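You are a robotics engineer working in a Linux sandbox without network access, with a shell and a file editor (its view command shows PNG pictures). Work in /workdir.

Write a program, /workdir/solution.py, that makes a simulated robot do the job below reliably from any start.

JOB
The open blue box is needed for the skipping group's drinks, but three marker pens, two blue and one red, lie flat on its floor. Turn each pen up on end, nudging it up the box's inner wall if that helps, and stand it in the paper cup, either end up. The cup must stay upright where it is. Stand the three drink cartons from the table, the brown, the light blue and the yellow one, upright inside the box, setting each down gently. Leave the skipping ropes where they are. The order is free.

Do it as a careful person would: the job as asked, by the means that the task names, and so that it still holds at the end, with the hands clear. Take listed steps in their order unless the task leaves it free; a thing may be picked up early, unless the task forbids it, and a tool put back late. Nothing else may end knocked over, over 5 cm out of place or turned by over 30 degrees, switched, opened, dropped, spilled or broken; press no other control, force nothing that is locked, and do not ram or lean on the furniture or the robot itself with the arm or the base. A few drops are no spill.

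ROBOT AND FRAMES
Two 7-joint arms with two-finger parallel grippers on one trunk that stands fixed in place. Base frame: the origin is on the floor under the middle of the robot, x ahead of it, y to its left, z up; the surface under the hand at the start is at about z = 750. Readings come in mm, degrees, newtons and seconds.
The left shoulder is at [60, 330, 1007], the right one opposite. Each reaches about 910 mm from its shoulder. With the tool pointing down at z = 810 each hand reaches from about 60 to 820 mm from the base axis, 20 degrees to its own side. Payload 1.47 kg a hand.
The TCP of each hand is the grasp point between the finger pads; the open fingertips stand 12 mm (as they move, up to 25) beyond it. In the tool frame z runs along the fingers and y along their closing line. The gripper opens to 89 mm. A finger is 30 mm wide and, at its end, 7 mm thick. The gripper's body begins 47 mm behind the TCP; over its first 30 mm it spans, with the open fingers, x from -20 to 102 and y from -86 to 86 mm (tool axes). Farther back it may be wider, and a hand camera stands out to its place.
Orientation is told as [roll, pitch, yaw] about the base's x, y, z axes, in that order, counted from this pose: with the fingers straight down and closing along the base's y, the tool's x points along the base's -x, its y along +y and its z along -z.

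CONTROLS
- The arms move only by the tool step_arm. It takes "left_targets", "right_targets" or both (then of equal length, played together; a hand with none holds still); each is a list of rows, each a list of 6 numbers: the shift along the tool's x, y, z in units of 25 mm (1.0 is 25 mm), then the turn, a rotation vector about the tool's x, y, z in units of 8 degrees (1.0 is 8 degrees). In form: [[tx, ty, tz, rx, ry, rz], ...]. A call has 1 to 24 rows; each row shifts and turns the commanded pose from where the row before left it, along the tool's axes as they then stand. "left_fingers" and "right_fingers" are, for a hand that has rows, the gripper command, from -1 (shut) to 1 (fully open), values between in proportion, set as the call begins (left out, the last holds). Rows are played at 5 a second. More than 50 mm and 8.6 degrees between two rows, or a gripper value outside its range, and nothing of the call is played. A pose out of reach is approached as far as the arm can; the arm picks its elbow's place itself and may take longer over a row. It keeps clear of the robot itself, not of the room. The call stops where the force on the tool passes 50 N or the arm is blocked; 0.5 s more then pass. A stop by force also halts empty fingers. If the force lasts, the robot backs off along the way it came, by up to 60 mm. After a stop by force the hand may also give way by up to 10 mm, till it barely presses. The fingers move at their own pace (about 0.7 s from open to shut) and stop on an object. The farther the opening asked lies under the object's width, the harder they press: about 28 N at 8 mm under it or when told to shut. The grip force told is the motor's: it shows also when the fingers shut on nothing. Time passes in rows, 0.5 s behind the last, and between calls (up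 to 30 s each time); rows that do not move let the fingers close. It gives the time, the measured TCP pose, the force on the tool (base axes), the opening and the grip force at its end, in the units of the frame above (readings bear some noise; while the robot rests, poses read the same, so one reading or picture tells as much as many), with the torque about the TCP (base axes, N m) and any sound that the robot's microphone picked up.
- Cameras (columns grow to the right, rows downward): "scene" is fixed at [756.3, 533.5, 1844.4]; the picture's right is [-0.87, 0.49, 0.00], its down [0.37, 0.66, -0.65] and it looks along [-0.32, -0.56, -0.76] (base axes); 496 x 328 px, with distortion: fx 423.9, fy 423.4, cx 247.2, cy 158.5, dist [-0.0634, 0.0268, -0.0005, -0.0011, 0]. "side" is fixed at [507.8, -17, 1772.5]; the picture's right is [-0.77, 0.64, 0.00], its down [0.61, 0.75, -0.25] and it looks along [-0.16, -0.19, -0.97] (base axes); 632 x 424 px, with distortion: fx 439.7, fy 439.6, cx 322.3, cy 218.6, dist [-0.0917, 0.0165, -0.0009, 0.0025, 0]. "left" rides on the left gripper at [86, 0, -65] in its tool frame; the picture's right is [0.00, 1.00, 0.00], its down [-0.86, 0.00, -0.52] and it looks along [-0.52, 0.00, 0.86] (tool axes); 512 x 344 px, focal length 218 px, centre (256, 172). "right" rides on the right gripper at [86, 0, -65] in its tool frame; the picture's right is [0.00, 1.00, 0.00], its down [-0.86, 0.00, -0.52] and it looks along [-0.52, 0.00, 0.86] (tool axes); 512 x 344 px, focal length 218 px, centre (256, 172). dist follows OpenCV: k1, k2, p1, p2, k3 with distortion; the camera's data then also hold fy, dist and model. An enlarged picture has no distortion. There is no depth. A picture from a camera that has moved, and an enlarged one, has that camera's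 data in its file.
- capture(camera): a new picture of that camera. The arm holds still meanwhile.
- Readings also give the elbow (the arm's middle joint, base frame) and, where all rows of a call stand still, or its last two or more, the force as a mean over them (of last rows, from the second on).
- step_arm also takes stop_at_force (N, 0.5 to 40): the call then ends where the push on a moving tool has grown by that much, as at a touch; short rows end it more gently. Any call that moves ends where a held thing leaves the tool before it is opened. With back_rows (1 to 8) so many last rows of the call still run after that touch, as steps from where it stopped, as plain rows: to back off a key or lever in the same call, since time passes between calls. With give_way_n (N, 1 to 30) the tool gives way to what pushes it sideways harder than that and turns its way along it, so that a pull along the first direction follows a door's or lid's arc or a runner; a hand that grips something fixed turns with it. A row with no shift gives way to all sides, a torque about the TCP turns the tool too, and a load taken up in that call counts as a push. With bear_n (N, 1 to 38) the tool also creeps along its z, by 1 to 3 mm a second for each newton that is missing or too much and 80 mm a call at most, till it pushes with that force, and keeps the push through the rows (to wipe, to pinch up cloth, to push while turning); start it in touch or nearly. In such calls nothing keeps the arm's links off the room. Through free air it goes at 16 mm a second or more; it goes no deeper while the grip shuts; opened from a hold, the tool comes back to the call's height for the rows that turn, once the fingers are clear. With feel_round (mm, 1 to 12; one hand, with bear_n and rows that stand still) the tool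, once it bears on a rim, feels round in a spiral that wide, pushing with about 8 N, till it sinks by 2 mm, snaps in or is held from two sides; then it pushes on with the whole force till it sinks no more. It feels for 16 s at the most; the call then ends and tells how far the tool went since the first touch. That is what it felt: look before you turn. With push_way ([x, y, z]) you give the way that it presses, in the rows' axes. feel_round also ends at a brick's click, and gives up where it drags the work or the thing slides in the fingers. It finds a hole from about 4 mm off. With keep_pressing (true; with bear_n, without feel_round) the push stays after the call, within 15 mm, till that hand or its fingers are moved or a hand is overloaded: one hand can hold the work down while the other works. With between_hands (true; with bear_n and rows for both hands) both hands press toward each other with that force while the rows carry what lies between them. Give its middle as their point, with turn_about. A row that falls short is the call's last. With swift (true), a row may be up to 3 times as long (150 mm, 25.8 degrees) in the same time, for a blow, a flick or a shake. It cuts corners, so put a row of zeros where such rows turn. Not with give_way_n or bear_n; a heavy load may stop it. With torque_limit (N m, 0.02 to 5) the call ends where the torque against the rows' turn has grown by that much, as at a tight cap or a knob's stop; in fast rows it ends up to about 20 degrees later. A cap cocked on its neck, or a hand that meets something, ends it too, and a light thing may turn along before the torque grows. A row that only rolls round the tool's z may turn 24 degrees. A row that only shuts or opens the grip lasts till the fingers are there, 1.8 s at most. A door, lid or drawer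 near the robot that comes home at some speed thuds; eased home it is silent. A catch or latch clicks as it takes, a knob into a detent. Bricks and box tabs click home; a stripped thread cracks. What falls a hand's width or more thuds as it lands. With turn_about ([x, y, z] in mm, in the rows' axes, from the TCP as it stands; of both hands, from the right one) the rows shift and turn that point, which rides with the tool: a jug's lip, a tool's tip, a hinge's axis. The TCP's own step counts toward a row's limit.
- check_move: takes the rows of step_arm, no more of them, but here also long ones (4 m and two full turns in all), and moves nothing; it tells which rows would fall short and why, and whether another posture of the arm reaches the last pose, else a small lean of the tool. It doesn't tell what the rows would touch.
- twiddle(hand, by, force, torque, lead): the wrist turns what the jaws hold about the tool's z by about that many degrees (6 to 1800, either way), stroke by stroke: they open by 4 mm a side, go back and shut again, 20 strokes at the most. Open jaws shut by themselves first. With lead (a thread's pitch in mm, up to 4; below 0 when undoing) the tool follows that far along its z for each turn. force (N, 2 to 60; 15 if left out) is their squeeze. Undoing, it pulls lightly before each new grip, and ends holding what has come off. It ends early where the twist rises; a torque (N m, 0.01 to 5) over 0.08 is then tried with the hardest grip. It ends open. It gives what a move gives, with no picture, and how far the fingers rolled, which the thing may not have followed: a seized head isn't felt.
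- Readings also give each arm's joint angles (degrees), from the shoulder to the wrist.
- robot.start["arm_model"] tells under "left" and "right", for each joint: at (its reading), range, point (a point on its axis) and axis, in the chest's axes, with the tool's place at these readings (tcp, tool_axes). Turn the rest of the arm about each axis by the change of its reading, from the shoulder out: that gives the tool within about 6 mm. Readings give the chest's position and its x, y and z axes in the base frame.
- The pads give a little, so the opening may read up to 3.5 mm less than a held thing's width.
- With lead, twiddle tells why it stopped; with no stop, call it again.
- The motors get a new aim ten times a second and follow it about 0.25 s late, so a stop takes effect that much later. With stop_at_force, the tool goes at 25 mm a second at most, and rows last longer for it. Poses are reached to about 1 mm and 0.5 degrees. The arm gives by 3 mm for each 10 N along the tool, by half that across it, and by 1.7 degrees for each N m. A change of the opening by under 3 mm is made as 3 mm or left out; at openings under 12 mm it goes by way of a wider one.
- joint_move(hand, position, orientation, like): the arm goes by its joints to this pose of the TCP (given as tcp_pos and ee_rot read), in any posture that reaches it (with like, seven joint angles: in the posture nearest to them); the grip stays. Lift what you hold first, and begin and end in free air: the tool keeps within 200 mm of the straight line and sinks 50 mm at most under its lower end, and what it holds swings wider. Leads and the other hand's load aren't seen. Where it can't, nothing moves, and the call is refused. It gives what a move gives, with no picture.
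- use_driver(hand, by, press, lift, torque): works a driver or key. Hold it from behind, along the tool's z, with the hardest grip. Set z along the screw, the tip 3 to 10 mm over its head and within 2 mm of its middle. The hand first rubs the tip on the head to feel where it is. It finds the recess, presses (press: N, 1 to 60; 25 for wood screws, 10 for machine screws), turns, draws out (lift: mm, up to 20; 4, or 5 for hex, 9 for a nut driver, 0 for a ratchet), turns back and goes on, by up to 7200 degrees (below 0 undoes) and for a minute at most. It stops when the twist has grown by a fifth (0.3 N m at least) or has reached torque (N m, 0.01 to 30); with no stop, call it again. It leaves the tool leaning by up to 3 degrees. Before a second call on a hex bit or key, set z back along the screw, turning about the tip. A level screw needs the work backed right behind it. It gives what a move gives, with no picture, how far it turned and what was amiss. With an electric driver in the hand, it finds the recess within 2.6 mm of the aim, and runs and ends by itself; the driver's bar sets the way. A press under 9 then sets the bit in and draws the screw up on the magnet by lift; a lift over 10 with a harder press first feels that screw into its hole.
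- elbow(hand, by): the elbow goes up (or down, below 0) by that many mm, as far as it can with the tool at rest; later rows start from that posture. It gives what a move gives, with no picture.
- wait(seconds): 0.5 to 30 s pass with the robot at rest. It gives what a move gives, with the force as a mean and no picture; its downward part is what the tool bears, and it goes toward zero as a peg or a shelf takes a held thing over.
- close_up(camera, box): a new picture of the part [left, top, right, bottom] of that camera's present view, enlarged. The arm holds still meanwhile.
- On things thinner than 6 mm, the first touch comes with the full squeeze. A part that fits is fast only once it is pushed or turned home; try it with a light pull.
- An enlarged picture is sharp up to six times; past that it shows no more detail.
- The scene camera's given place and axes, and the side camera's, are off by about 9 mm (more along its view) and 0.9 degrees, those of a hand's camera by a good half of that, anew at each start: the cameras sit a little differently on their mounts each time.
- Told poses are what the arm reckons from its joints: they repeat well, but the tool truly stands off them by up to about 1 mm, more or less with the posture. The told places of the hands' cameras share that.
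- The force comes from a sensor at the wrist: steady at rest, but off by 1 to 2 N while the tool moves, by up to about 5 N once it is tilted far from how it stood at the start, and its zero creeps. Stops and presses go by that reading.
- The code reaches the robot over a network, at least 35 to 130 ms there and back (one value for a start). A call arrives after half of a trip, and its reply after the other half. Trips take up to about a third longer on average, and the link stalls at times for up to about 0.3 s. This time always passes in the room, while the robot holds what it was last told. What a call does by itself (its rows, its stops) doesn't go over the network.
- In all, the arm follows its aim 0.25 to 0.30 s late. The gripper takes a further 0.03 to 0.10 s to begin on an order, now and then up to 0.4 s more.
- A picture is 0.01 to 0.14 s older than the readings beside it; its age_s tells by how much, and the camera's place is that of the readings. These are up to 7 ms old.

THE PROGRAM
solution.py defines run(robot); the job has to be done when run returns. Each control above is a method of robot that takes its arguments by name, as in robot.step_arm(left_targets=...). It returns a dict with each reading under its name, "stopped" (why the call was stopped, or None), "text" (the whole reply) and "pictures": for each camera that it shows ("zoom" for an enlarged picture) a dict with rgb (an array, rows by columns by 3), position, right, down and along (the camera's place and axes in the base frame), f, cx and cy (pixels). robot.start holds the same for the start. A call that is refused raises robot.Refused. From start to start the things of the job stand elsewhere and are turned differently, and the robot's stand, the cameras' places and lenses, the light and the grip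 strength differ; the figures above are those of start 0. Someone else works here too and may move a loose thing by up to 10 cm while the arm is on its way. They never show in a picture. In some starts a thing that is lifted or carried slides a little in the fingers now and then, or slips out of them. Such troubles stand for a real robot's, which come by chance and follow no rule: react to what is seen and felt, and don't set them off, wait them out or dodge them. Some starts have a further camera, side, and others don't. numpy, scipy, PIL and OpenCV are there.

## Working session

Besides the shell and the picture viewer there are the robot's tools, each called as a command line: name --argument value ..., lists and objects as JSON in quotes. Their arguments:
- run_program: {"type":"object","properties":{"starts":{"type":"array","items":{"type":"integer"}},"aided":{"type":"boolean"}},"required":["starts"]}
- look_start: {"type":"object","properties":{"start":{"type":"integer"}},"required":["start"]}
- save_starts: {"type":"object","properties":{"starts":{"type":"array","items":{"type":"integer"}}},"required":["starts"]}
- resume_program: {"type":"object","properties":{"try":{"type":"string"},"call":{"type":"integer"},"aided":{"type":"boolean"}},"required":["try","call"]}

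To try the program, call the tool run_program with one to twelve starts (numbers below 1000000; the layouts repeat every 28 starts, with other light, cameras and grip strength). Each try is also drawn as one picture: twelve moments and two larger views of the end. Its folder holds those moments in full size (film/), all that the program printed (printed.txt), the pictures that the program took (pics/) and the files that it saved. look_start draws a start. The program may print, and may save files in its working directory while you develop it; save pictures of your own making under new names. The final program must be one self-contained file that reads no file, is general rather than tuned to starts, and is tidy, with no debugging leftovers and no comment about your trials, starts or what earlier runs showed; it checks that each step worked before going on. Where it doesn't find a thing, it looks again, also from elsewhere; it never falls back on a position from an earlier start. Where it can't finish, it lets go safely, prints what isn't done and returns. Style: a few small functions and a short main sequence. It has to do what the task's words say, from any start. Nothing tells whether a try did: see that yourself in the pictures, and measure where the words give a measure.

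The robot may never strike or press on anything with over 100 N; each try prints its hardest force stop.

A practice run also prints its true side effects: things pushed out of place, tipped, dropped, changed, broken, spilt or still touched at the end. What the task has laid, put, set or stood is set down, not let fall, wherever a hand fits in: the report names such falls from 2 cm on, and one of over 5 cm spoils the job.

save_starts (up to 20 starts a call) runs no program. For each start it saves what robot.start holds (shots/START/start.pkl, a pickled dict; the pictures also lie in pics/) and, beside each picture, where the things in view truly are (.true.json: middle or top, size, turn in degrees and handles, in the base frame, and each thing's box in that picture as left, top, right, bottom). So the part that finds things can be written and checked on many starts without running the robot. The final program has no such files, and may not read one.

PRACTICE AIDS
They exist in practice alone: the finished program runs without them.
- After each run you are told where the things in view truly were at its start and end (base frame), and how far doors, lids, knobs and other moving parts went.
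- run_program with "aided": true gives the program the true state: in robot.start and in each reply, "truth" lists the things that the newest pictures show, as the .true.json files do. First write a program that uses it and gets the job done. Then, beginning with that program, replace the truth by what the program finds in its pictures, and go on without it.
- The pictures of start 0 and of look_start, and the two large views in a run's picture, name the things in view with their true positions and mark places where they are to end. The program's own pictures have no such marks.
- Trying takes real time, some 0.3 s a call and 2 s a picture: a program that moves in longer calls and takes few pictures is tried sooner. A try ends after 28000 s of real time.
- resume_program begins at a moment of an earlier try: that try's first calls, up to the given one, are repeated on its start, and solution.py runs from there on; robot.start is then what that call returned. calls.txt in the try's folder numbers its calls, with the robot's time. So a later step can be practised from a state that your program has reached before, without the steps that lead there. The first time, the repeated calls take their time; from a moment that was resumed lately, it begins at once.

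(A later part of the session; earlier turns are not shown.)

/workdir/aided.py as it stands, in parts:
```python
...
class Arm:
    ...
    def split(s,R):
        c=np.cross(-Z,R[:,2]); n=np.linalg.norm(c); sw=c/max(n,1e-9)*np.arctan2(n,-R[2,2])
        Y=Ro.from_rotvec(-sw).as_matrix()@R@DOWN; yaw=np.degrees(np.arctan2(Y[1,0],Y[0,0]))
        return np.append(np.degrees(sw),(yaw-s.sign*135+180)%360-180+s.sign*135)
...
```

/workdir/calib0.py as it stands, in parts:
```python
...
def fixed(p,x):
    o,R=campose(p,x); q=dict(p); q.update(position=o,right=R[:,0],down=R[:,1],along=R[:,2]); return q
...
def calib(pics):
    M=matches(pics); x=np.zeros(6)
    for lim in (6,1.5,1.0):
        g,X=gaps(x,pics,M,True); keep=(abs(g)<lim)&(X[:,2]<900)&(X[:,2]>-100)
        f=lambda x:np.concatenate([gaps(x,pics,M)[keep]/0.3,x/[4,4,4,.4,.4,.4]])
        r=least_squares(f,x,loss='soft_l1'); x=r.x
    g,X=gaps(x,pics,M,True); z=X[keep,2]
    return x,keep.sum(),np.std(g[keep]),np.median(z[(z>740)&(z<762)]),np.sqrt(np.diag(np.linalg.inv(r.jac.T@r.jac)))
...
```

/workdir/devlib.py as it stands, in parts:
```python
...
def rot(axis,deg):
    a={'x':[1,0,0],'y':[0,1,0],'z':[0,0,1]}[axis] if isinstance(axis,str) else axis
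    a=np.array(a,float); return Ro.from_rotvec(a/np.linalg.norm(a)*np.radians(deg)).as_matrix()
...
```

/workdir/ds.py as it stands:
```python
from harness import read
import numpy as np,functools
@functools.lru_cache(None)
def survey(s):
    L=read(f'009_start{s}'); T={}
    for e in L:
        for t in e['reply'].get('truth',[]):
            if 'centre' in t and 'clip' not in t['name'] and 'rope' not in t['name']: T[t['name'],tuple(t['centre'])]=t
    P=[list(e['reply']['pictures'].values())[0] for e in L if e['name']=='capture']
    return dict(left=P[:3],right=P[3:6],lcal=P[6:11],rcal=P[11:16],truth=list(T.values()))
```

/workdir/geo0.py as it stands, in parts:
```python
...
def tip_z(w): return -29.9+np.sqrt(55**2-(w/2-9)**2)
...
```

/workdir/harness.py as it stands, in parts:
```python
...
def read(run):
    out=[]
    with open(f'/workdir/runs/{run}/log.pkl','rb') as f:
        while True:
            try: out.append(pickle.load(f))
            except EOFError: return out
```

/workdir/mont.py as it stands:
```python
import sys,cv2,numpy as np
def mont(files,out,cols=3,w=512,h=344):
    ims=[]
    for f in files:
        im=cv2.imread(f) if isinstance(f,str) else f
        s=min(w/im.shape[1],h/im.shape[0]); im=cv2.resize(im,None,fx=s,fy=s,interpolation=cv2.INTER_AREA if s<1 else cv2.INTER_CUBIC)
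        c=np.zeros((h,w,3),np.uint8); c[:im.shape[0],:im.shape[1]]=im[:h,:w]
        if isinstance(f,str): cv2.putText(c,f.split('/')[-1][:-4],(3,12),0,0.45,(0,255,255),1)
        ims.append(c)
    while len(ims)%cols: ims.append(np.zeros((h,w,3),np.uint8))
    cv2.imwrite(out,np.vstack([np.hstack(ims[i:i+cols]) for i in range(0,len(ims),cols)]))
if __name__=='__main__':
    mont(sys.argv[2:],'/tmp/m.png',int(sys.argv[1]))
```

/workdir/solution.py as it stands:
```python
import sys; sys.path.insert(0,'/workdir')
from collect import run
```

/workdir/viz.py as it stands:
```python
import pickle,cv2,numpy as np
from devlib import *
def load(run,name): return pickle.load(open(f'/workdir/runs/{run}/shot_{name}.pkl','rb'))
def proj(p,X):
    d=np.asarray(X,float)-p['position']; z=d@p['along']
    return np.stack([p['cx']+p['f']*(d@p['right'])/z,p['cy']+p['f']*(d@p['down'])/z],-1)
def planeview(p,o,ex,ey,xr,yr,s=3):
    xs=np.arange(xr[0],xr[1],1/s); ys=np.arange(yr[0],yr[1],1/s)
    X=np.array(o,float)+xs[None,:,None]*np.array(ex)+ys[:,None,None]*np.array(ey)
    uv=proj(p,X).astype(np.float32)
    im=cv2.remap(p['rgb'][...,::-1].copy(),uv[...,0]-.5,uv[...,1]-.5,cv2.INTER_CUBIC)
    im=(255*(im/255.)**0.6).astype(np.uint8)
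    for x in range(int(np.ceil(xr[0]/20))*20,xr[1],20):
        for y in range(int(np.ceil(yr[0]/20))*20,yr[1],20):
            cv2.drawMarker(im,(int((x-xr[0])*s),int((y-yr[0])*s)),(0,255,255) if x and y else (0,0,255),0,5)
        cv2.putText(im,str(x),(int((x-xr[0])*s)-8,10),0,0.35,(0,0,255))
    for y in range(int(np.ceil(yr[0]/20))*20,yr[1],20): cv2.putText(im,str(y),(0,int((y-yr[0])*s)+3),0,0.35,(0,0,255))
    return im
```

View /tmp/m.png

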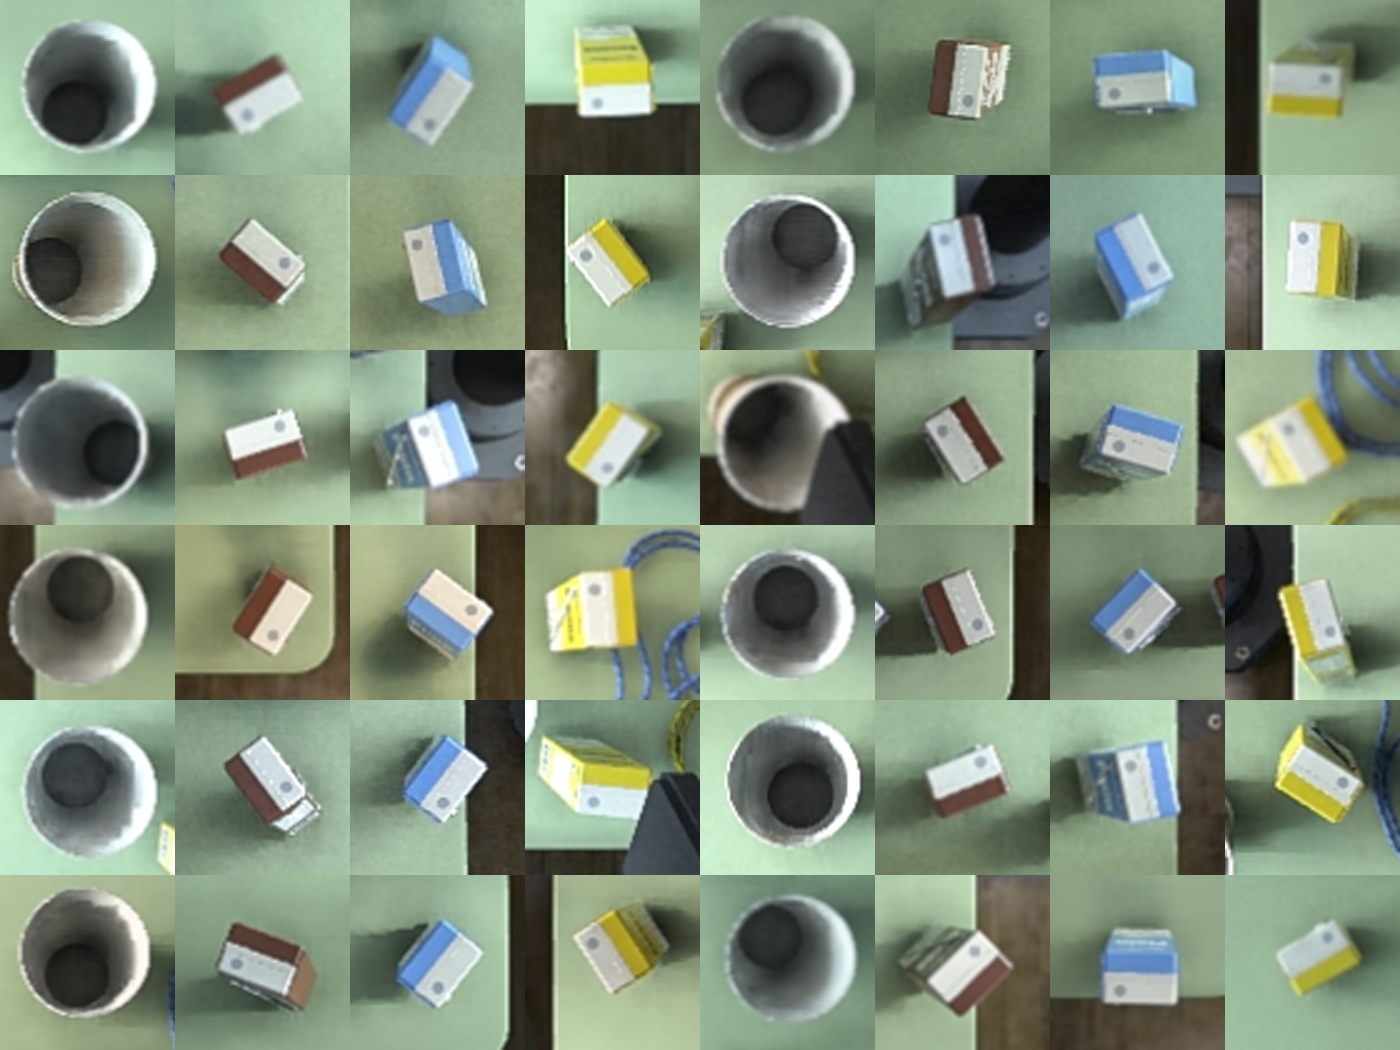

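```bash
cd /workdir && python - <<'E'
from ds import *
from viz import proj
import cv2,collections
from devlib import rot
from calib0 import calib,fixed
np.set_printoptions(precision=2,suppress=True,linewidth=180)
def ab(rgb):
    l=np.log(rgb+8.); return np.stack([l[...,0]-l[...,1],l[...,2]-l[...,1],l[...,1]],-1)
S=collections.defaultdict(list); tiles=[]
for s in range(100,112):
    D=survey(s)
    for h in('left','right'):
        c=ab(D[h][1]['rgb'].astype(float)).reshape(-1,3); m=(c[:,0]<-.03)&(c[:,1]<-.05)&(c[:,0]>-.5)&(c[:,1]>-.6)&(c[:,2]>4.4)
        wb=np.median(c[m],0)-[-.145,-.185,5]; wb[2]=0
        x=calib(D[h]+D[h[0]+'cal'])[0]
        for p in D[h]+D[h[0]+'cal']:
            p=fixed(p,x); F=ab(cv2.GaussianBlur(p['rgb'].astype(np.float32),(0,0),.7))-wb
            def add(k,X):
                u=proj(p,X)
                if 10<u[0]<500 and 10<u[1]<205: S[k].append(F[int(u[1]),int(u[0])])
            for t in D['truth']:
                c=np.array(t['centre']); R=rot('z',t['yaw'])
                if np.linalg.norm((p['position']-c)[:2])>200: continue
                if 'carton' in t['name']:
                    add(t['name'][:5]+'+',c+R@[-5,10,53]); add(t['name'][:5]+'-',c+R@[-5,-10,53])
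                if 'cup' in t['name']:
                    add('cupc',c+[0,0,56])
                    for a in range(0,360,90): add('cup30',c+rot('z',a)@[30,0,56])
                if 'pen' in t['name'] and np.linalg.norm((p['position']-c)[:2])<90:
                    add('barrel',c+R@[0,0,8]); u=proj(p,c+R@[45,0,8]); 
                    if 10<u[1]<330: add('redcap' if F[int(u[1]),int(u[0]),0]>0 else 'bluecap',c+R@[45,0,8])
                    add('floor',c+R@[0,17.5,-9])
                if 'storage' in t['name']:
                    add('rim',c+R@[0,85,68]); add('rim',c+R@[0,-85,68]); add('wall',c+R@[0,74,0]); add('wall',c+R@[0,-74,0])
for k,v in sorted(S.items()): v=np.array(v); print(k,len(v),*[np.percentile(v[:,i],[3,20,50,80,97]) for i in range(3)])
E
```

```text
Traceback (most recent call last):
  File "<stdin>", line 22, in <module>
KeyError: 'yaw'
```

```bash
cd /workdir && sed -i "s/if 'centre' in t and 'clip' not in t\['name'\] and 'rope' not in t\['name'\]/if 'centre' in t and any(k in t['name'] for k in('pen','cup','carton','storage'))/" ds.py && cat > stat0.py <<'E'
from ds import *
from viz import proj
import cv2,collections
from devlib import rot
from calib0 import calib,fixed
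np.set_printoptions(precision=2,suppress=True,linewidth=180)
def ab(rgb):
    l=np.log(rgb+8.); return np.stack([l[...,0]-l[...,1],l[...,2]-l[...,1],l[...,1]],-1)
S=collections.defaultdict(list); tiles=[]
for s in range(100,112):
    D=survey(s)
    for h in('left','right'):
        c=ab(D[h][1]['rgb'].astype(float)).reshape(-1,3); m=(c[:,0]<-.03)&(c[:,1]<-.05)&(c[:,0]>-.5)&(c[:,1]>-.6)&(c[:,2]>4.4)
        wb=np.median(c[m],0)-[-.145,-.185,5]; wb[2]=0
        x=calib(D[h]+D[h[0]+'cal'])[0]
        for p in D[h]+D[h[0]+'cal']:
            p=fixed(p,x); F=ab(cv2.GaussianBlur(p['rgb'].astype(np.float32),(0,0),.7))-wb
            def add(k,X):
                u=proj(p,X)
                if 10<u[0]<500 and 10<u[1]<205: S[k].append(F[int(u[1]),int(u[0])])
            for t in D['truth']:
                c=np.array(t['centre']); R=rot('z',t['yaw'])
                if np.linalg.norm((p['position']-c)[:2])>200: continue
                if 'carton' in t['name']:
                    add(t['name'][:5]+'+',c+R@[-5,10,53]); add(t['name'][:5]+'-',c+R@[-5,-10,53])
                if 'cup' in t['name']:
                    add('cupc',c+[0,0,56])
                    for a in range(0,360,90): add('cup30',c+rot('z',a)@[30,0,56])
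                if 'pen' in t['name'] and np.linalg.norm((p['position']-c)[:2])<90:
                    add('barrel',c+R@[0,0,8]); u=proj(p,c+R@[45,0,8]); 
                    if 10<u[1]<330: add('redcap' if F[int(u[1]),int(u[0]),0]>0 else 'bluecap',c+R@[45,0,8])
                    add('floor',c+R@[0,17.5,-9])
                if 'storage' in t['name']:
                    add('rim',c+R@[0,85,68]); add('rim',c+R@[0,-85,68]); add('wall',c+R@[0,74,0]); add('wall',c+R@[0,-74,0])
for k,v in sorted(S.items()): v=np.array(v); print(k,len(v),*[np.percentile(v[:,i],[3,20,50,80,97]) for i in range(3)])
E
python stat0.py; python - <<'E'
from ds import *
from mont import mont
out=[]
for s in (102,103,106,110):
    D=survey(s); out+=[p['rgb'][...,::-1].copy() for p in D['lcal'][:4]]
mont(out,'/tmp/m.png',4,400,269)
E
```

```text
banan+ 11 [-0.05 -0.04 -0.04 -0.03 -0.02] [-0.02 -0.02 -0.01 -0.    0.  ] [5.31 5.35 5.42 5.48 5.52]
banan- 12 [0.04 0.05 0.05 0.05 0.06] [-1.37 -1.34 -1.27 -1.12 -1.08] [5.1  5.17 5.24 5.32 5.35]
barrel 391 [-0.17 -0.11 -0.08 -0.05 -0.02] [0.02 0.04 0.07 0.12 0.19] [3.89 4.31 4.68 4.92 5.09]
bluecap 257 [-0.45 -0.4  -0.37 -0.32 -0.25] [0.41 0.49 0.52 0.56 0.64] [3.26 3.64 3.88 4.1  4.36]
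cocoa+ 16 [-0.06 -0.05 -0.04 -0.03 -0.02] [-0.03 -0.02 -0.01  0.    0.01] [5.28 5.33 5.42 5.47 5.52]
cocoa- 16 [0.25 0.3  0.35 0.38 0.41] [-0.21 -0.18 -0.14 -0.11 -0.07] [4.06 4.18 4.27 4.36 4.48]
cup30 53 [-0.08 -0.06 -0.05 -0.04 -0.02] [-0.06 -0.05 -0.03 -0.02 -0.  ] [3.82 4.04 4.44 4.73 5.32]
cupc 13 [-0.06 -0.06 -0.05 -0.03 -0.03] [-0.07 -0.06 -0.05 -0.03 -0.03] [3.6  3.84 4.01 4.27 4.5 ]
floor 394 [-0.39 -0.33 -0.27 -0.18 -0.05] [0.35 0.5  0.56 0.64 0.73] [2.22 2.44 2.67 3.04 3.29]
plain+ 14 [-0.05 -0.05 -0.04 -0.03 -0.03] [-0.02 -0.02 -0.02 -0.    0.02] [5.27 5.34 5.39 5.49 5.56]
plain- 14 [-0.37 -0.36 -0.35 -0.32 -0.24] [0.24 0.32 0.33 0.34 0.35] [4.93 5.   5.06 5.17 5.34]
redcap 129 [0.47 0.64 0.71 0.79 0.88] [0.01 0.02 0.04 0.07 0.12] [3.38 3.61 3.77 3.96 4.16]
rim 236 [-0.86 -0.75 -0.61 -0.46 -0.33] [0.33 0.42 0.49 0.54 0.57] [4.4  4.52 4.73 4.95 5.1 ]
wall 281 [-0.89 -0.78 -0.6  -0.44 -0.31] [0.65 0.71 0.75 0.81 0.9 ] [2.64 3.05 3.27 3.78 3.96]
```

View /tmp/m.png

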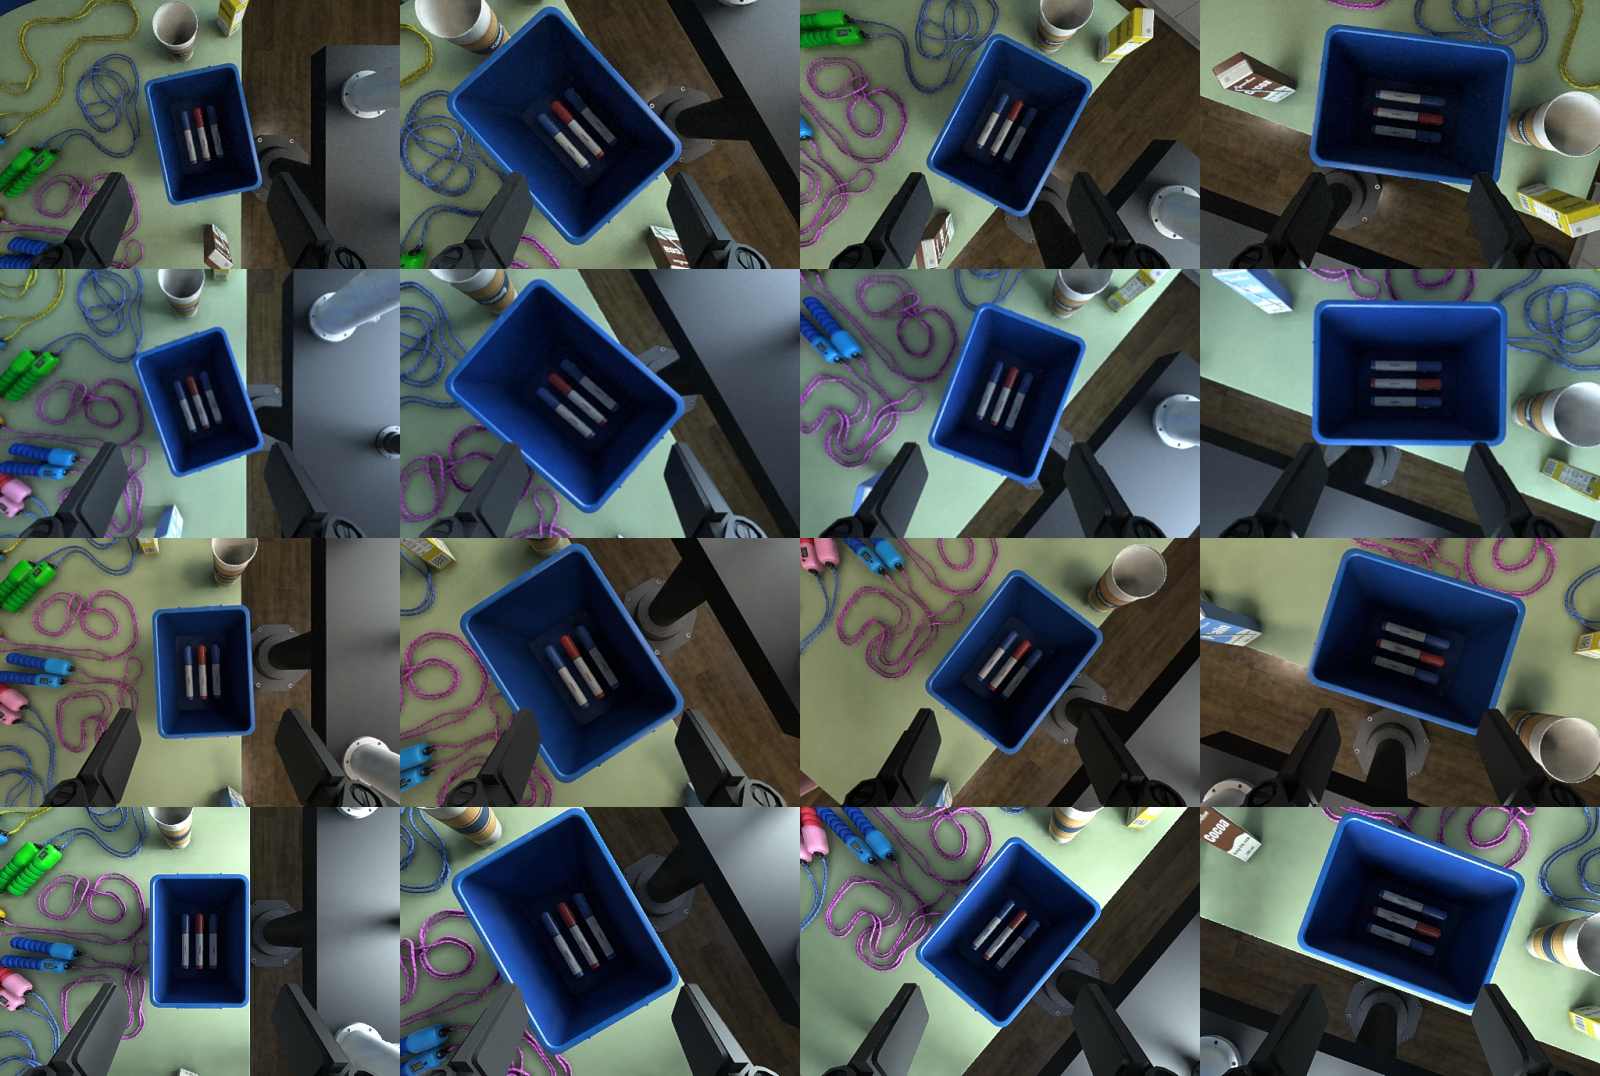

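```bash
cd /workdir && cat > vis.py <<'E'
from collections import namedtuple

import cv2
import numpy as np
from scipy.spatial.transform import Rotation

# ---------------------------------------------------------------- geometry (mm, degrees, base frame)

X, Y, Z = np.eye(3)
DOWN = np.diag([-1.0, 1.0, -1.0])
TABLE, BOX_FLOOR, BOX_RIM, CUP_FLOOR, CUP_RIM = 750, 753, 887.5, 756, 861.5


def turn(vector):
    """Rotation matrices of rotation vectors given in degrees."""
    return Rotation.from_rotvec(vector, degrees=True).as_matrix()


def down(yaw):
    """Tool axes with the fingers pointing straight down."""
    return turn(Z * yaw) @ DOWN


def heading(yaw):
    return turn(Z * yaw)[:, 0]


def nearest(angle, wanted, period):
    return wanted + (angle - wanted + period / 2) % period - period / 2


def grid(*values):
    return np.stack(np.meshgrid(*values, indexing="ij"), -1).reshape(-1, len(values)).astype(float)


def apart(a, b):
    """Horizontal distance."""
    return np.linalg.norm((np.asarray(a) - b)[..., :2], axis=-1)


# ---------------------------------------------------------------- what the things look like

Shape = namedtuple("Shape", "edges layer paint period step")
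Thing = namedtuple("Thing", "at yaw score shape")


def line(start, end, across, count=6):
    """Points along an edge, each with the direction across it."""
    return [(point, across) for point in np.linspace(start, end, 2 * count + 1)[1::2]]


def outline(x0, x1, y0, y1, z, count=6):
    return (line([x0, y0, z], [x1, y0, z], -Y, count) + line([x0, y1, z], [x1, y1, z], Y, count)
            + line([x0, y0, z], [x0, y1, z], -X, count) + line([x1, y0, z], [x1, y1, z], X, count))


def ring(radius, count):
    return [(heading(a) * radius, heading(a)) for a in np.arange(count) * 360 / count]


BOX = Shape(np.array(outline(-119, 119, -89, 89, 0, 8)), "blue",
            {"blue": np.vstack([grid([-110, 110], [-60, 0, 60], [0]), grid([-60, 60], [-80, 80], [0])])}, 180, 8)
CUP = Shape(np.array(ring(44, 24)), "colour", {"grey": np.array(ring(37, 8))[:, 0]}, 0, 5)
CARTON = Shape(np.array(outline(-25, 25, -18, 18, 0, 4) + line([-25, -3, 0], [25, -3, 0], Y, 4)), "colour",
               {"white": grid([-17, 0, 17], [3, 12], [0]), "carton": grid([-17, 0, 17], [-10.5], [0])}, 360, 4)
PEN = Shape(np.array(line([-58, 8.5, 0], [18, 8.5, 0], Y) + line([-58, -8.5, 0], [18, -8.5, 0], Y)
                     + line([-60.5, -5, 6], [-60.5, 5, 6], X, 3) + line([20, -5, 7], [20, 5, 7], X, 3)), "colour",
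            {"barrel": grid([-54, -36, -4, 14], [0], [7]), "cap": grid([27, 42, 57], [0], [7])}, 360, 4)


# ---------------------------------------------------------------- seeing

def ramp(value, zero, one):
    return np.clip((value - zero) / (one - zero), 0, 1)


def table_gains(picture):
    """White balance of a camera, taken from the pale green table top."""
    rgb = picture["rgb"].reshape(-1, 3) + 8.0
    red, blue = np.log(rgb[:, [0, 2]] / rgb[:, 1:2]).T
    table = (abs(red + 0.2) < 0.25) & (abs(blue + 0.25) < 0.3) & (red + blue < -0.2) & (rgb[:, 1] > 80)
    return np.exp([-0.105 - np.median(red[table]), 0, -0.175 - np.median(blue[table])])


class View:
    """A hand camera's picture, split into layers that tell how well each pixel suits a material."""

    def __init__(self, picture, gains):
        self.at = np.array(picture["position"], float)
        self.axes = np.column_stack([picture[axis] for axis in ("right", "down", "along")])
        self.focal, self.centre = picture["f"], np.float32([picture["cx"], picture["cy"]])
        rgb = cv2.GaussianBlur(np.float32((picture["rgb"] + 8.0) * gains), (0, 0), 0.6)
        r, g, b = cv2.split(rgb)
        red, blue, light = np.log(r / g), np.log(b / g), np.log(g)
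        grey = ramp(np.hypot(red, blue), 0.14, 0.07)
        yellow = ramp(blue, -0.5, -0.8) * ramp(abs(red - 0.08), 0.3, 0.2)
        brown = ramp(np.hypot(red - 0.38, blue + 0.13), 0.27, 0.17) * ramp(light, 3.3, 3.7)
        pale_blue = ramp(np.hypot(red + 0.3, blue - 0.33), 0.3, 0.18) * ramp(light, 4.0, 4.4)
        cap = np.maximum(ramp(red, 0.3, 0.45), ramp(blue - red, 0.4, 0.6)) * ramp(light, 2.9, 3.3)
        self.layers = {
            "colour": cv2.merge([0.5 * g, r - g, b - g]) / (15 + 0.15 * cv2.blur(g, (9, 9))[..., None]),
            "blue": ramp(blue - red, 0.1, 0.7), "grey": grey, "white": grey * ramp(light, 4.3, 4.8),
            "carton": yellow + brown + pale_blue, "cap": cap,
            "barrel": ramp(np.hypot(red + 0.07, blue - 0.13), 0.3, 0.2) * ramp(light, 3.3, 3.7)}

    def mounted(self, error):
        """Camera place and axes after a mounting error: shifts and turns in the camera's axes."""
        return self.at + error[..., :3] @ self.axes.T, self.axes @ turn(error[..., 3:6])

    def sample(self, layer, points):
        """Layer values at points (poses x points x 3) given in the camera's axes; NaN outside the picture."""
        pixels = points[..., :2] * (self.focal / np.maximum(points[..., 2:], 1)) + self.centre
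        parts = np.array_split(np.float32(pixels), len(pixels) // 30000 + 1)
        return np.concatenate([cv2.remap(self.layers[layer], part, None, cv2.INTER_LINEAR,
                                         borderValue=(np.nan,) * 3) for part in parts])

    def match(self, shape, at, axes, slack=None, error=np.zeros(6)):
        """How well (0 to 1) the shape fits at each pose: by its paint and, given a slack in mm, its edges."""
        eye, eye_axes = self.mounted(error)
        at, axes = np.float32((at - eye)[:, None] @ eye_axes), np.float32(np.swapaxes(axes, -1, -2) @ eye_axes)
        fits = [np.nan_to_num(self.sample(layer, at + np.float32(points) @ axes)).mean(1)
                for layer, points in shape.paint.items()]
        score = np.prod(fits, 0) ** (1 / len(fits))
        if slack is None:
            return score
        edge = at + np.float32(shape.edges[:, 0]) @ axes
        gap = np.float32(shape.edges[:, 1]) @ axes * np.maximum(edge[..., 2:] / 170, slack)
        step = np.atleast_3d(np.nan_to_num(self.sample(shape.layer, edge + gap) - self.sample(shape.layer, edge - gap)))
        return np.sqrt(score) * np.tanh(np.linalg.norm(step, axis=2)).mean(1)


def climb(score, start, spread, rounds=12, count=200):
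    """Maximise score(candidates, slack) by a cloud of samples that closes in on its best members."""
    rng = np.random.default_rng(0)
    best, cloud = np.array(start, float), np.diag(np.square(spread))
    for share in np.linspace(1, 0, rounds):
        candidates = rng.multivariate_normal(best, cloud, count)
        elite = candidates[np.argsort(-score(candidates, spread[0] * share ** 2))[:count // 8]]
        cloud = 0.3 * cloud + 0.7 * (elite - best).T @ (elite - best) / len(elite)
        best = elite.mean(0)
    return best, score(best[None], 0)[0]


def find(shape, views, height, near, reach, least=0.4, most=1):
    """The best places, at this height and within reach of a point, at which the pictures show the shape."""
    def score(places, slack=None):
        at, axes = places * [1, 1, 0] + Z * height, turn(places[:, 2:] * Z)
        return np.sort([view.match(shape, at, axes, slack) for view in views], 0)[-2:].mean(0)

    size = abs(shape.edges[:, 0]).max()
    steps = np.array([1, 1, 70 / size]) * shape.step
    spans = np.broadcast_to(reach, 2)
    places = grid(*[np.arange(-span, span + 1, shape.step) + mid for mid, span in zip(near, spans)],
                  np.arange(0, shape.period + 0.1, steps[2]))
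    places = places[np.argsort(-score(places))[:5000]]
    places = places[np.argsort(-score(places, shape.step * 0.7))]
    things = []
    for _ in range(most + 3):
        if len(places):
            best, value = climb(score, places[0], steps * 0.6)
            things.append(Thing(np.append(best[:2], height), best[2], value, shape))
            places = places[apart(places, places[0]) > 14]
    things.sort(key=lambda thing: -thing.score)
    distinct = [a for i, a in enumerate(things) if all(apart(a.at, b.at) > 14 for b in things[:i])]
    return [thing for thing in distinct if thing.score > least][:most]


def mount_error(views, box):
    """The mounting error of a hand camera under which its pictures agree on the box's rim."""
    def score(q, slack, shape):
        at, axes = box.at + q[:, 6:9] * [1, 1, 0], turn((box.yaw + q[:, 8:]) * Z)
        return np.mean([view.match(shape, at, axes, slack, q[:, :6]) for view in views], 0)

    spread = np.array([6, 6, 6, 0.5, 0.5, 0.5, 6, 6, 1.0])
    rough, _ = climb(lambda q, slack: score(q, 1.5 * slack, BOX), np.zeros(9), spread, 30, 400)
    fine, value = climb(lambda q, slack: score(q, slack, BOX._replace(layer="colour")), rough, spread / 5, 25, 400)
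    return fine, value, rough
E
cat > t1.py <<'E'
from vis import *
from ds import survey
import time,sys
np.set_printoptions(precision=1,suppress=True,linewidth=200)
for s in range(100,112):
    D=survey(s); T=D['truth']; box=[t for t in T if 'storage' in t['name']][0]
    G={h:table_gains(D[h][1]) for h in('left','right')}
    V={h:[View(p,G[h]) for p in D[h]] for h in G}
    t=time.time(); b=find(BOX,V['left']+V['right'],BOX_RIM,[480,0],[160,500],0,2); t=time.time()-t
    print(s,'box',(b[0].at-box['centre'])[:2],round(nearest(b[0].yaw-box['yaw'],0,180),1),[round(float(x.score),2) for x in b],round(t,1),end=' ')
    for h in G:
        C=[View(p,G[h]) for p in D[h[0]+'cal']]
        t=time.time(); q,v,r=mount_error(C,b[0]); t=time.time()-t
        print('|',q[:6],(b[0].at-box['centre'])[:2]+q[6:8],round(float(v),2),end=' ')
    print(round(t,1))
E
python t1.py
```

```text
100 box [-0. -3.] 0.6 [0.43, 0.19] 0.9 | [ 1.  -1.4  9.4  0.4  0.4  0. ] [0.2 0.7] 0.86 | [-3.3  0.1 -5.2  0.1  0.   0.4] [-1.8 -0.3] 0.87 0.3
101 box [ 0.2 -4.6] -1.1 [0.43, 0.21] 0.8 | [-0.1  2.7  1.9  0.  -0.1 -0.7] [ 0.5 -1.1] 0.89 | [ 5.2 -1.3  3.1 -0.3 -0.2  0.1] [ 1.4 -0.4] 0.83 0.3
102 box [-4.4  0.3] 0.9 [0.52, 0.21] 0.8 | [ 1.  -0.5  0.7 -0.  -0.3  0.7] [-0.3 -1. ] 0.87 | [ 3.3 -5.2 -1.5 -0.9  0.  -0.8] [-1.  -0.1] 0.85 0.3
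103 box [2.  2.6] 0.7 [0.44, 0.21] 0.8 | [ 5.1 -1.1  2.4 -0.2 -0.3 -0.8] [-0.  -0.9] 0.88 | [-0.3  3.5 -4.7  0.2 -0.3 -0.5] [-0.2  1. ] 0.86 0.3
104 box [-3.   4.4] 0.2 [0.44] 0.8 | [ 1.2 -4.5 -0.2  0.1 -0.4 -0.5] [-1.   0.6] 0.89 | [ 2.1 -2.2 -1.5  0.4 -0.1 -0.5] [-0.5 -1. ] 0.87 0.3
105 box [-2.4  1.3] -0.2 [0.51, 0.22] 0.8 | [-3.3  0.6  5.9  0.7  0.5  0. ] [-0.4 -0.8] 0.85 | [ 3.4  0.1 -4.1  0.2 -0.  -0.6] [0.2 1.4] 0.81 0.3
106 box [-7.8 -0.7] -0.1 [0.46, 0.21] 0.8 | [-3.2  2.4  1.2  0.2 -0.7 -0. ] [-0.3 -0.2] 0.86 | [ 3.4 -0.6  5.2 -0.3  0.4  0.2] [-0.   0.4] 0.86 0.3
107 box [0.9 1.3] 0.6 [0.4] 0.9 | [-2.7 -0.3 -4.5  0.   0.8  0.5] [-0.4  0.5] 0.88 | [ -1.9   2.4 -12.2   0.8   0.2   0.2] [-1.   1.5] 0.84 0.3
108 box [ 0.2 -2. ] -0.3 [0.49, 0.22] 0.8 | [ 0.1  0.9 -0.7 -0.7 -0.6  0.6] [-0.8 -0. ] 0.87 | [-2.3 -4.6 -4.  -0.6  0.3 -1. ] [-0.  -0.5] 0.87 0.3
109 box [4.5 3.2] 0.3 [0.53, 0.23] 0.8 | [-3.5  0.5  4.3 -0.4  0.2  0.1] [-0.3  0.5] 0.85 | [-5.3  3.7 -3.6 -0.1  0.  -0.1] [-1.  -0.7] 0.84 0.3
110 box [-2.  -2.1] 0.1 [0.41, 0.19] 0.9 | [ 0.2  0.1  7.3  0.3 -0.1 -0.1] [-0.4 -0.4] 0.87 | [ -0.5   3.  -14.8  -0.4   0.4   0.1] [0.9 0.8] 0.83 0.3
111 box [-2.6  7.4] -0.1 [0.38, 0.21] 0.8 | [-3.1 -4.9  2.8  0.6  0.2 -0.2] [-1. -1.] 0.86 | [  1.1   2.7 -18.   -0.2  -0.5  -0.2] [ 0.4 -1. ] 0.83 0.3
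```

```bash
cd /workdir && cat > t2.py <<'E'
from vis import *
from ds import survey
from harness import read
from geo0 import tip_z
from mont import mont
import pickle
np.set_printoptions(precision=1,suppress=True,linewidth=200)
out=[]; CAL={}
for s in range(100,112):
    D=survey(s); T=D['truth']; G={h:table_gains(D[h][1]) for h in('left','right')}
    V={h:[View(p,G[h]) for p in D[h]] for h in G}
    b=find(BOX,V['left']+V['right'],BOX_RIM,[480,0],[160,500],0,1)
    L=read(f'009_start{s}')
    for h in G:
        C=[View(p,G[h]) for p in D[h[0]+'cal']]; q,v,r=mount_error(C,b[0]); CAL[s,h]=q[:6]
        k=[i for i,e in enumerate(L) if e['name']=='capture' and e['args']['camera']==h][3]
        r=L[k-1]['reply']; p=np.array(r[h+'_tcp_pos']); R=Rotation.from_euler('xyz',r[h+'_ee_rot'],degrees=True).as_matrix()@DOWN; w=r[h+'_opening']
        eye,ax=C[0].mounted(q[:6]); 
        im=np.max([x['rgb'] for x in D[h]+D[h[0]+'cal']],0)[...,::-1].copy()
        for sg in (-1,1):
            P=np.array([[15,sg*w/2,tip_z(w)-25],[15,sg*w/2,tip_z(w)],[15,sg*(w/2+7),tip_z(w)],[15,sg*(w/2+7),tip_z(w)-11],[15,sg*w/2,tip_z(w)],[-15,sg*w/2,tip_z(w)]])
            c=(p+P@R.T-eye)@ax; u=c[:,:2]/c[:,2:]*C[0].focal+C[0].centre; o=np.round(u[1])
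            t=cv2.resize(cv2.getRectSubPix(im,(41,41),(float(o[0]),float(o[1]+8))),(164,164),interpolation=cv2.INTER_CUBIC)
            uu=(u-o-[0,8]+20.5)*4-.5
            for a,bb in((0,1),(1,2),(2,3),(4,5)): cv2.line(t,tuple(np.int32(uu[a]*16)),tuple(np.int32(uu[bb]*16)),(0,0,255),1,cv2.LINE_AA,4)
            out.append(t)
pickle.dump(CAL,open('cal009.pkl','wb'))
mont(out,'/tmp/m.png',8,164,164); print({p['f'] for s in range(100,112) for p in survey(s)['left']+survey(s)['right']})
E
python t2.py
```

```text
{218.5}
```

View /tmp/m.png

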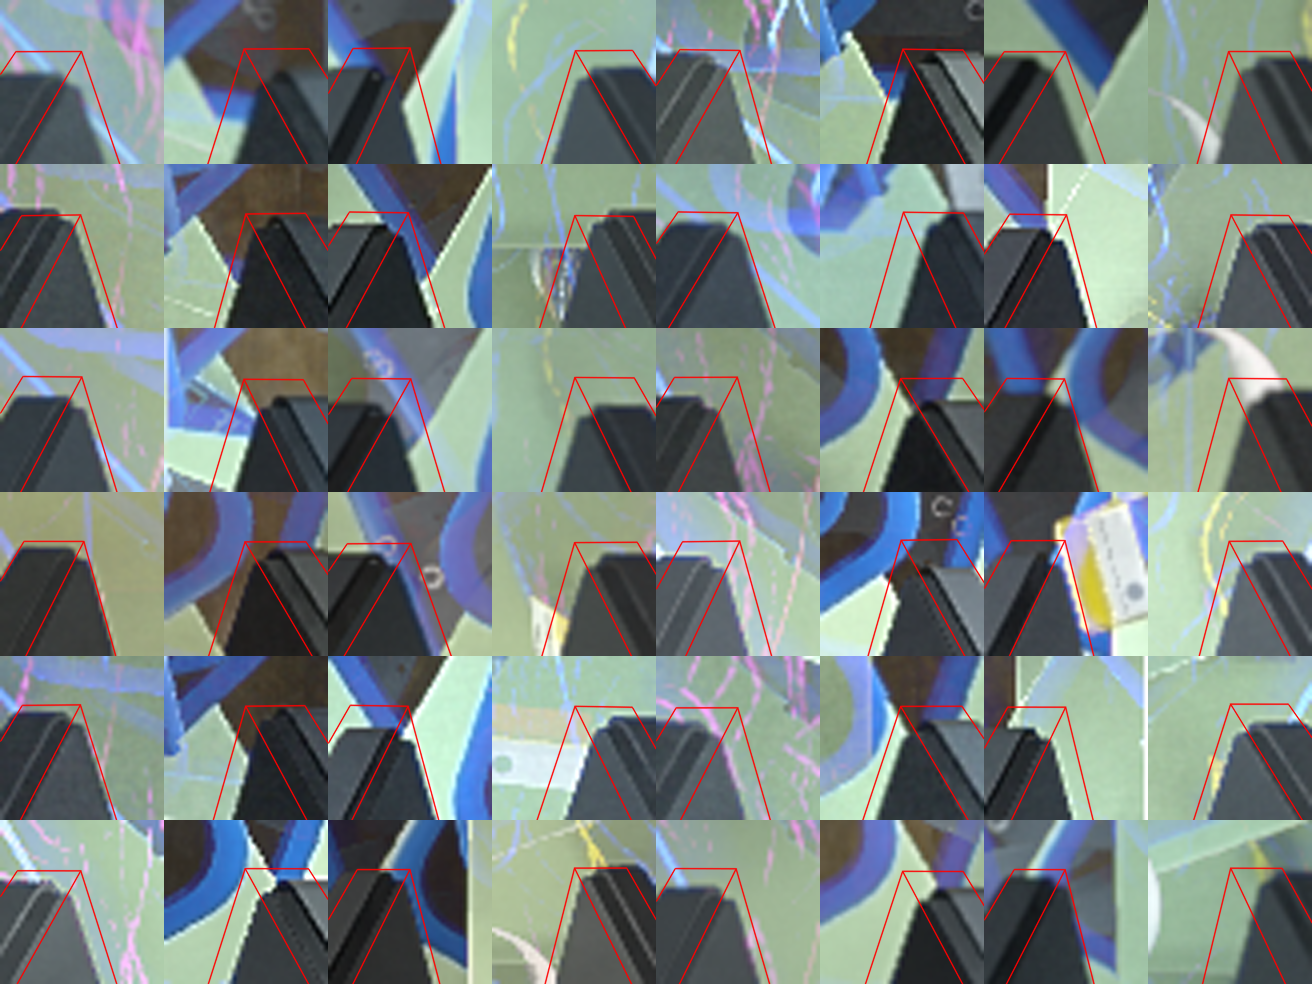

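```bash
cd /workdir && cat > t3.py <<'E'
from vis import *
import vis
from ds import survey
from harness import read
import pickle
np.set_printoptions(precision=2,suppress=True,linewidth=200)
CAL=pickle.load(open('cal009.pkl','rb'))
def me(views,box,q0,shape,sp,rounds,count):
    def score(q, slack):
        at, axes = box.at + q[:, 6:9] * [1, 1, 0], turn((box.yaw + q[:, 8:]) * Z)
        return np.mean([view.match(shape, at, axes, slack, q[:, :6]) for view in views], 0)
    return climb(score,q0,np.array([6, 6, 6, 0.5, 0.5, 0.5, 6, 6, 1.0])*sp,rounds,count)
for s in (100,103,111):
    D=survey(s); G={h:table_gains(D[h][1]) for h in('left','right')}
    V={h:[View(p,G[h]) for p in D[h]] for h in G}
    b=find(BOX,V['left']+V['right'],BOX_RIM,[480,0],[160,500],0,1)[0]
    for h in G:
        C=[View(p,G[h]) for p in D[h[0]+'cal']]; q,v,r=mount_error(C,b); print(s,h,q,round(v,4),'\n   rough ',r)
        print('   long  ',*me(C,b,q,BOX._replace(layer='colour'),.3,80,1500))
        print('   blue  ',*me(C,b,q,BOX,.3,80,1500))
        print('   first4',*me(C[:4],b,q,BOX._replace(layer='colour'),.3,80,1500))
E
python t3.py
```

```text
100 left [ 0.95 -1.37  9.41  0.45  0.37  0.02  0.3   3.65 -0.83] 0.8588 
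   rough  [ 1.85 -0.83 10.5   0.58  0.22 -0.07  0.19  3.5  -0.77]
   long   [ 1.03 -1.28  9.45  0.47  0.36  0.03  0.27  3.63 -0.85] 0.85939676
   blue   [ 1.89 -0.87 10.49  0.57  0.21 -0.08  0.2   3.52 -0.76] 0.5265447
   first4 [ 1.08 -1.36  9.38  0.45  0.35 -0.22  0.33  3.73 -0.55] 0.93383276
100 right [-3.3   0.14 -5.17  0.08  0.01  0.43 -1.77  2.65 -0.64] 0.8714 
   rough  [-3.11  0.36 -4.55  0.13 -0.03  0.52 -1.8   2.55 -0.75]
   long   [-3.31  0.21 -5.14  0.09  0.01  0.41 -1.79  2.67 -0.63] 0.87152463
   blue   [-3.41  0.35 -4.44  0.13  0.04  0.56 -1.83  2.57 -0.82] 0.5504986
   first4 [-2.88 -0.05 -5.2   0.06 -0.06  0.42 -1.71  2.6  -0.6 ] 0.93006265
103 left [ 5.07 -1.13  2.41 -0.25 -0.33 -0.79 -1.97 -3.54  0.52] 0.8824 
   rough  [ 3.06 -2.09  3.08 -0.45  0.08 -0.78 -1.77 -3.28  0.25]
   long   [ 4.17 -0.07  2.63 -0.04 -0.15 -0.39 -2.12 -3.8  -0.05] 0.88143665
   blue   [ 3.02 -2.24  3.06 -0.48  0.09 -0.79 -1.78 -3.26  0.26] 0.57105136
   first4 [ 3.57  0.55  2.73  0.07 -0.04 -0.13 -2.17 -3.94 -0.35] 0.95029885
103 right [-0.28  3.47 -4.71  0.24 -0.34 -0.46 -2.17 -1.68 -0.1 ] 0.8622 
   rough  [-2.39  2.72 -3.95  0.09  0.02 -0.26 -2.15 -1.97 -0.2 ]
   long   [-0.55  4.02 -4.66  0.33 -0.28 -0.41 -2.1  -1.83 -0.21] 0.8626094
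   blue   [-2.44  2.74 -3.94  0.09  0.04 -0.24 -2.15 -1.98 -0.22] 0.5870677
   first4 [-0.33  4.14 -4.74  0.37 -0.32 -0.58 -2.09 -1.79 -0.07] 0.9182781
111 left [-3.06 -4.91  2.82  0.56  0.18 -0.25  1.58 -8.41  0.37] 0.8562 
   rough  [-2.65 -4.9   3.68  0.59  0.13 -0.2   1.8  -8.66  0.21]
   long   [-3.3  -4.54  2.86  0.63  0.21 -0.18  1.63 -8.42  0.33] 0.8567281
   blue   [-2.63 -4.86  3.68  0.6   0.12 -0.22  1.81 -8.65  0.24] 0.5652137
   first4 [-3.61 -3.2   2.86  0.88  0.28  0.07  1.5  -8.58  0.11] 0.9364085
111 right [  1.13   2.75 -17.95  -0.2   -0.46  -0.22   2.99  -8.45   0.39] 0.832 
   rough  [  1.22   1.11 -17.33  -0.47  -0.51   0.17   3.38  -8.68   0.03]
   long   [  1.07   2.67 -17.94  -0.21  -0.45  -0.24   3.    -8.44   0.42] 0.83253145
   blue   [  0.35   3.02 -16.69  -0.1   -0.37   0.15   3.2   -8.35  -0.09] 0.53693837
   first4 [ -0.82   1.31 -17.82  -0.45  -0.14   1.36   3.27  -9.1   -1.2 ] 0.90541613
```

```bash
cd /workdir && cat > t4.py <<'E'
from vis import *
from ds import survey
import pickle,time
np.set_printoptions(precision=1,suppress=True,linewidth=200)
CAL=pickle.load(open('cal009.pkl','rb'))
def mk(p,g,m):
    v=View(p,g); v.at,v.axes=v.mounted(m); return v
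def rep(found,T,name,per,off=0):
    o=''
    for f in found:
        t=min([t for t in T if name in t['name']],key=lambda t:apart(f.at,t['centre'])); d=apart(f.at,t['centre'])
        o+=f" {f.score:.2f}:{d:.1f}"+(f"/{nearest(f.yaw-t['yaw'],0,per):.0f}" if per else '') if d<14 else f" [{f.score:.2f}]"
    return o
for s in range(100,112):
    D=survey(s); T=D['truth']; G={h:table_gains(D[h][1]) for h in('left','right')}
    V=[mk(p,G[h],CAL[s,h]) for h in G for p in D[h]]
    t=time.time()
    print(s,'cup',rep(find(CUP,V,CUP_RIM,[480,0],[200,700],0,2),T,'cup',0),'| cartons',rep(find(CARTON,V,855,[480,0],[200,700],0,4),T,'carton',360),end=' | pens')
    b=[t for t in T if 'storage' in t['name']][0]
    print(rep(find(PEN,[mk(D['lcal'][1],G['left'],CAL[s,'left'])],762,b['centre'][:2],80,0,4),T,'pen',360),round(time.time()-t,1))
E
python t4.py
```

```text
100 cup  0.73:0.4 [0.34] | cartons  0.71:0.4/-1 0.69:0.9/-0 0.41:2.8/-0 [0.37] | pens 0.75:1.9/-1 0.75:2.7/-0 0.62:2.5/-0 [0.60] 4.6
101 cup  0.55:2.8 [0.35] | cartons  0.77:3.3/0 0.69:4.8/1 0.68:1.9/0 0.46:12.5/-180 | pens 0.91:2.6/-1 0.85:3.0/-0 0.83:1.6/-0 [0.70] 4.5
102 cup  0.69:3.9 [0.32] | cartons  0.80:1.3/-0 0.71:2.0/-1 0.71:3.5/-0 | pens 0.91:1.8/-0 0.87:2.1/-0 [0.78] 0.78:1.3/-0 4.3
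103 cup  0.71:1.7 [0.33] | cartons  0.68:0.5/1 0.64:4.5/0 0.57:1.1/0 [0.40] | pens 0.84:2.1/1 0.80:2.3/1 0.76:1.9/1 [0.64] 4.4
104 cup  0.64:1.4 [0.33] | cartons  0.84:2.8/0 0.80:1.2/-0 0.79:1.3/1 0.46:13.7/178 | pens 0.89:1.0/0 0.87:1.4/1 [0.78] 0.78:0.8/1 4.5
105 cup  0.41:3.7 [0.34] | cartons  0.79:1.9/1 0.77:2.5/1 0.75:2.1/2 [0.39] | pens 0.82:1.3/-0 0.78:1.3/0 [0.60] [0.59] 4.5
106 cup  0.66:2.3 [0.27] | cartons  0.88:1.3/-2 0.81:0.4/-1 0.74:0.6/-0 | pens 0.89:1.4/-0 0.86:1.4/-0 [0.77] [0.75] 4.6
107 cup  0.71:2.3 [0.37] | cartons  0.83:3.1/2 0.73:2.0/-1 0.71:1.6/1 [0.49] | pens 0.90:1.9/-0 0.86:1.7/-1 0.81:1.7/-1 [0.78] 4.7
108 cup  0.57:4.5 [0.34] | cartons  0.85:1.3/2 0.75:0.6/1 0.39:1.4/-0 [0.33] | pens 0.91:1.6/-0 0.88:1.7/-0 0.83:1.2/0 [0.74] 4.7
109 cup  0.70:0.8 [0.33] | cartons  0.82:2.0/1 0.77:1.6/1 0.75:1.6/0 | pens 0.88:2.1/1 0.85:1.9/-0 0.79:1.8/-0 [0.77] 4.8
110 cup  0.69:2.7 [0.40] | cartons  0.77:2.4/0 0.76:0.4/-1 0.74:0.1/1 | pens 0.90:1.4/0 0.85:1.5/1 0.81:1.1/0 [0.68] 4.8
111 cup  0.64:3.6 [0.37] | cartons  0.75:2.4/-0 0.73:3.2/1 0.44:2.3/-4 [0.34] | pens 0.88:1.7/-0 0.85:1.7/0 0.82:1.5/0 [0.77] 4.8
```

```bash
cd /workdir && cat > t5.py <<'E'
from t4lib import *
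R={'cup':[],'carton':[],'pen':[]}
for s in range(100,112):
    D=survey(s); T=D['truth']; G={h:table_gains(D[h][1]) for h in('left','right')}
    V=[mk(p,G[h],CAL[s,h]) for h in G for p in D[h]+D[h[0]+'cal']]
    for t in T:
        for k,sh,z in(('cup',CUP,CUP_RIM),('carton',CARTON,855),('pen',PEN,762)):
            if k in t['name']:
                c=np.array([*t['centre'][:2],z]); Q=turn(Z*t['yaw'])
                W=[v for v in V if v.match(sh,c[None],Q[None],2)[0]>.45]
                if len(W)<3: continue
                f=lambda q,sl:np.mean([v.match(sh,c+q[:,:3]@Q.T,turn((t['yaw']+q[:,3:])*Z),sl) for v in W],0)
                R[k].append(climb(f,np.zeros(4),np.array([2,2,3,2]),16)[0])
for k,v in R.items(): print(k,len(v),np.mean(v,0),np.std(v,0))
E
cat > t4lib.py <<'E'
from vis import *
from ds import survey
import pickle,time
np.set_printoptions(precision=1,suppress=True,linewidth=200)
CAL=pickle.load(open('cal009.pkl','rb'))
def mk(p,g,m):
    v=View(p,g); v.at,v.axes=v.mounted(m); return v
E
python t5.py; python - <<'E'
from ds import *
from mont import mont
import cv2
from viz import proj
from harness import read
out=[]
L={e['n']:e for e in read('008_start44')}
for n,box in ((7,(190,30,330,190)),(14,(190,30,330,310)),(27,(200,120,320,290)),(100,(200,70,320,200))):
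    im=list(L[n]['reply']['pictures'].values())[0]['rgb'][box[1]:box[3],box[0]:box[2],::-1]; out.append((255*(im/255.)**.7).astype(np.uint8))
mont(out,'/tmp/m.png',4,400,560)
E
```

```text
cup 6 [ 0.1 -1.1  3.6 -2.3] [0.7 0.9 1.7 4.2]
carton 22 [ 0.1 -0.8  1.1  0.5] [1.1 1.  1.2 1. ]
pen 36 [0.1 1.2 2.4 0. ] [0.7 0.6 2.  0.4]
```

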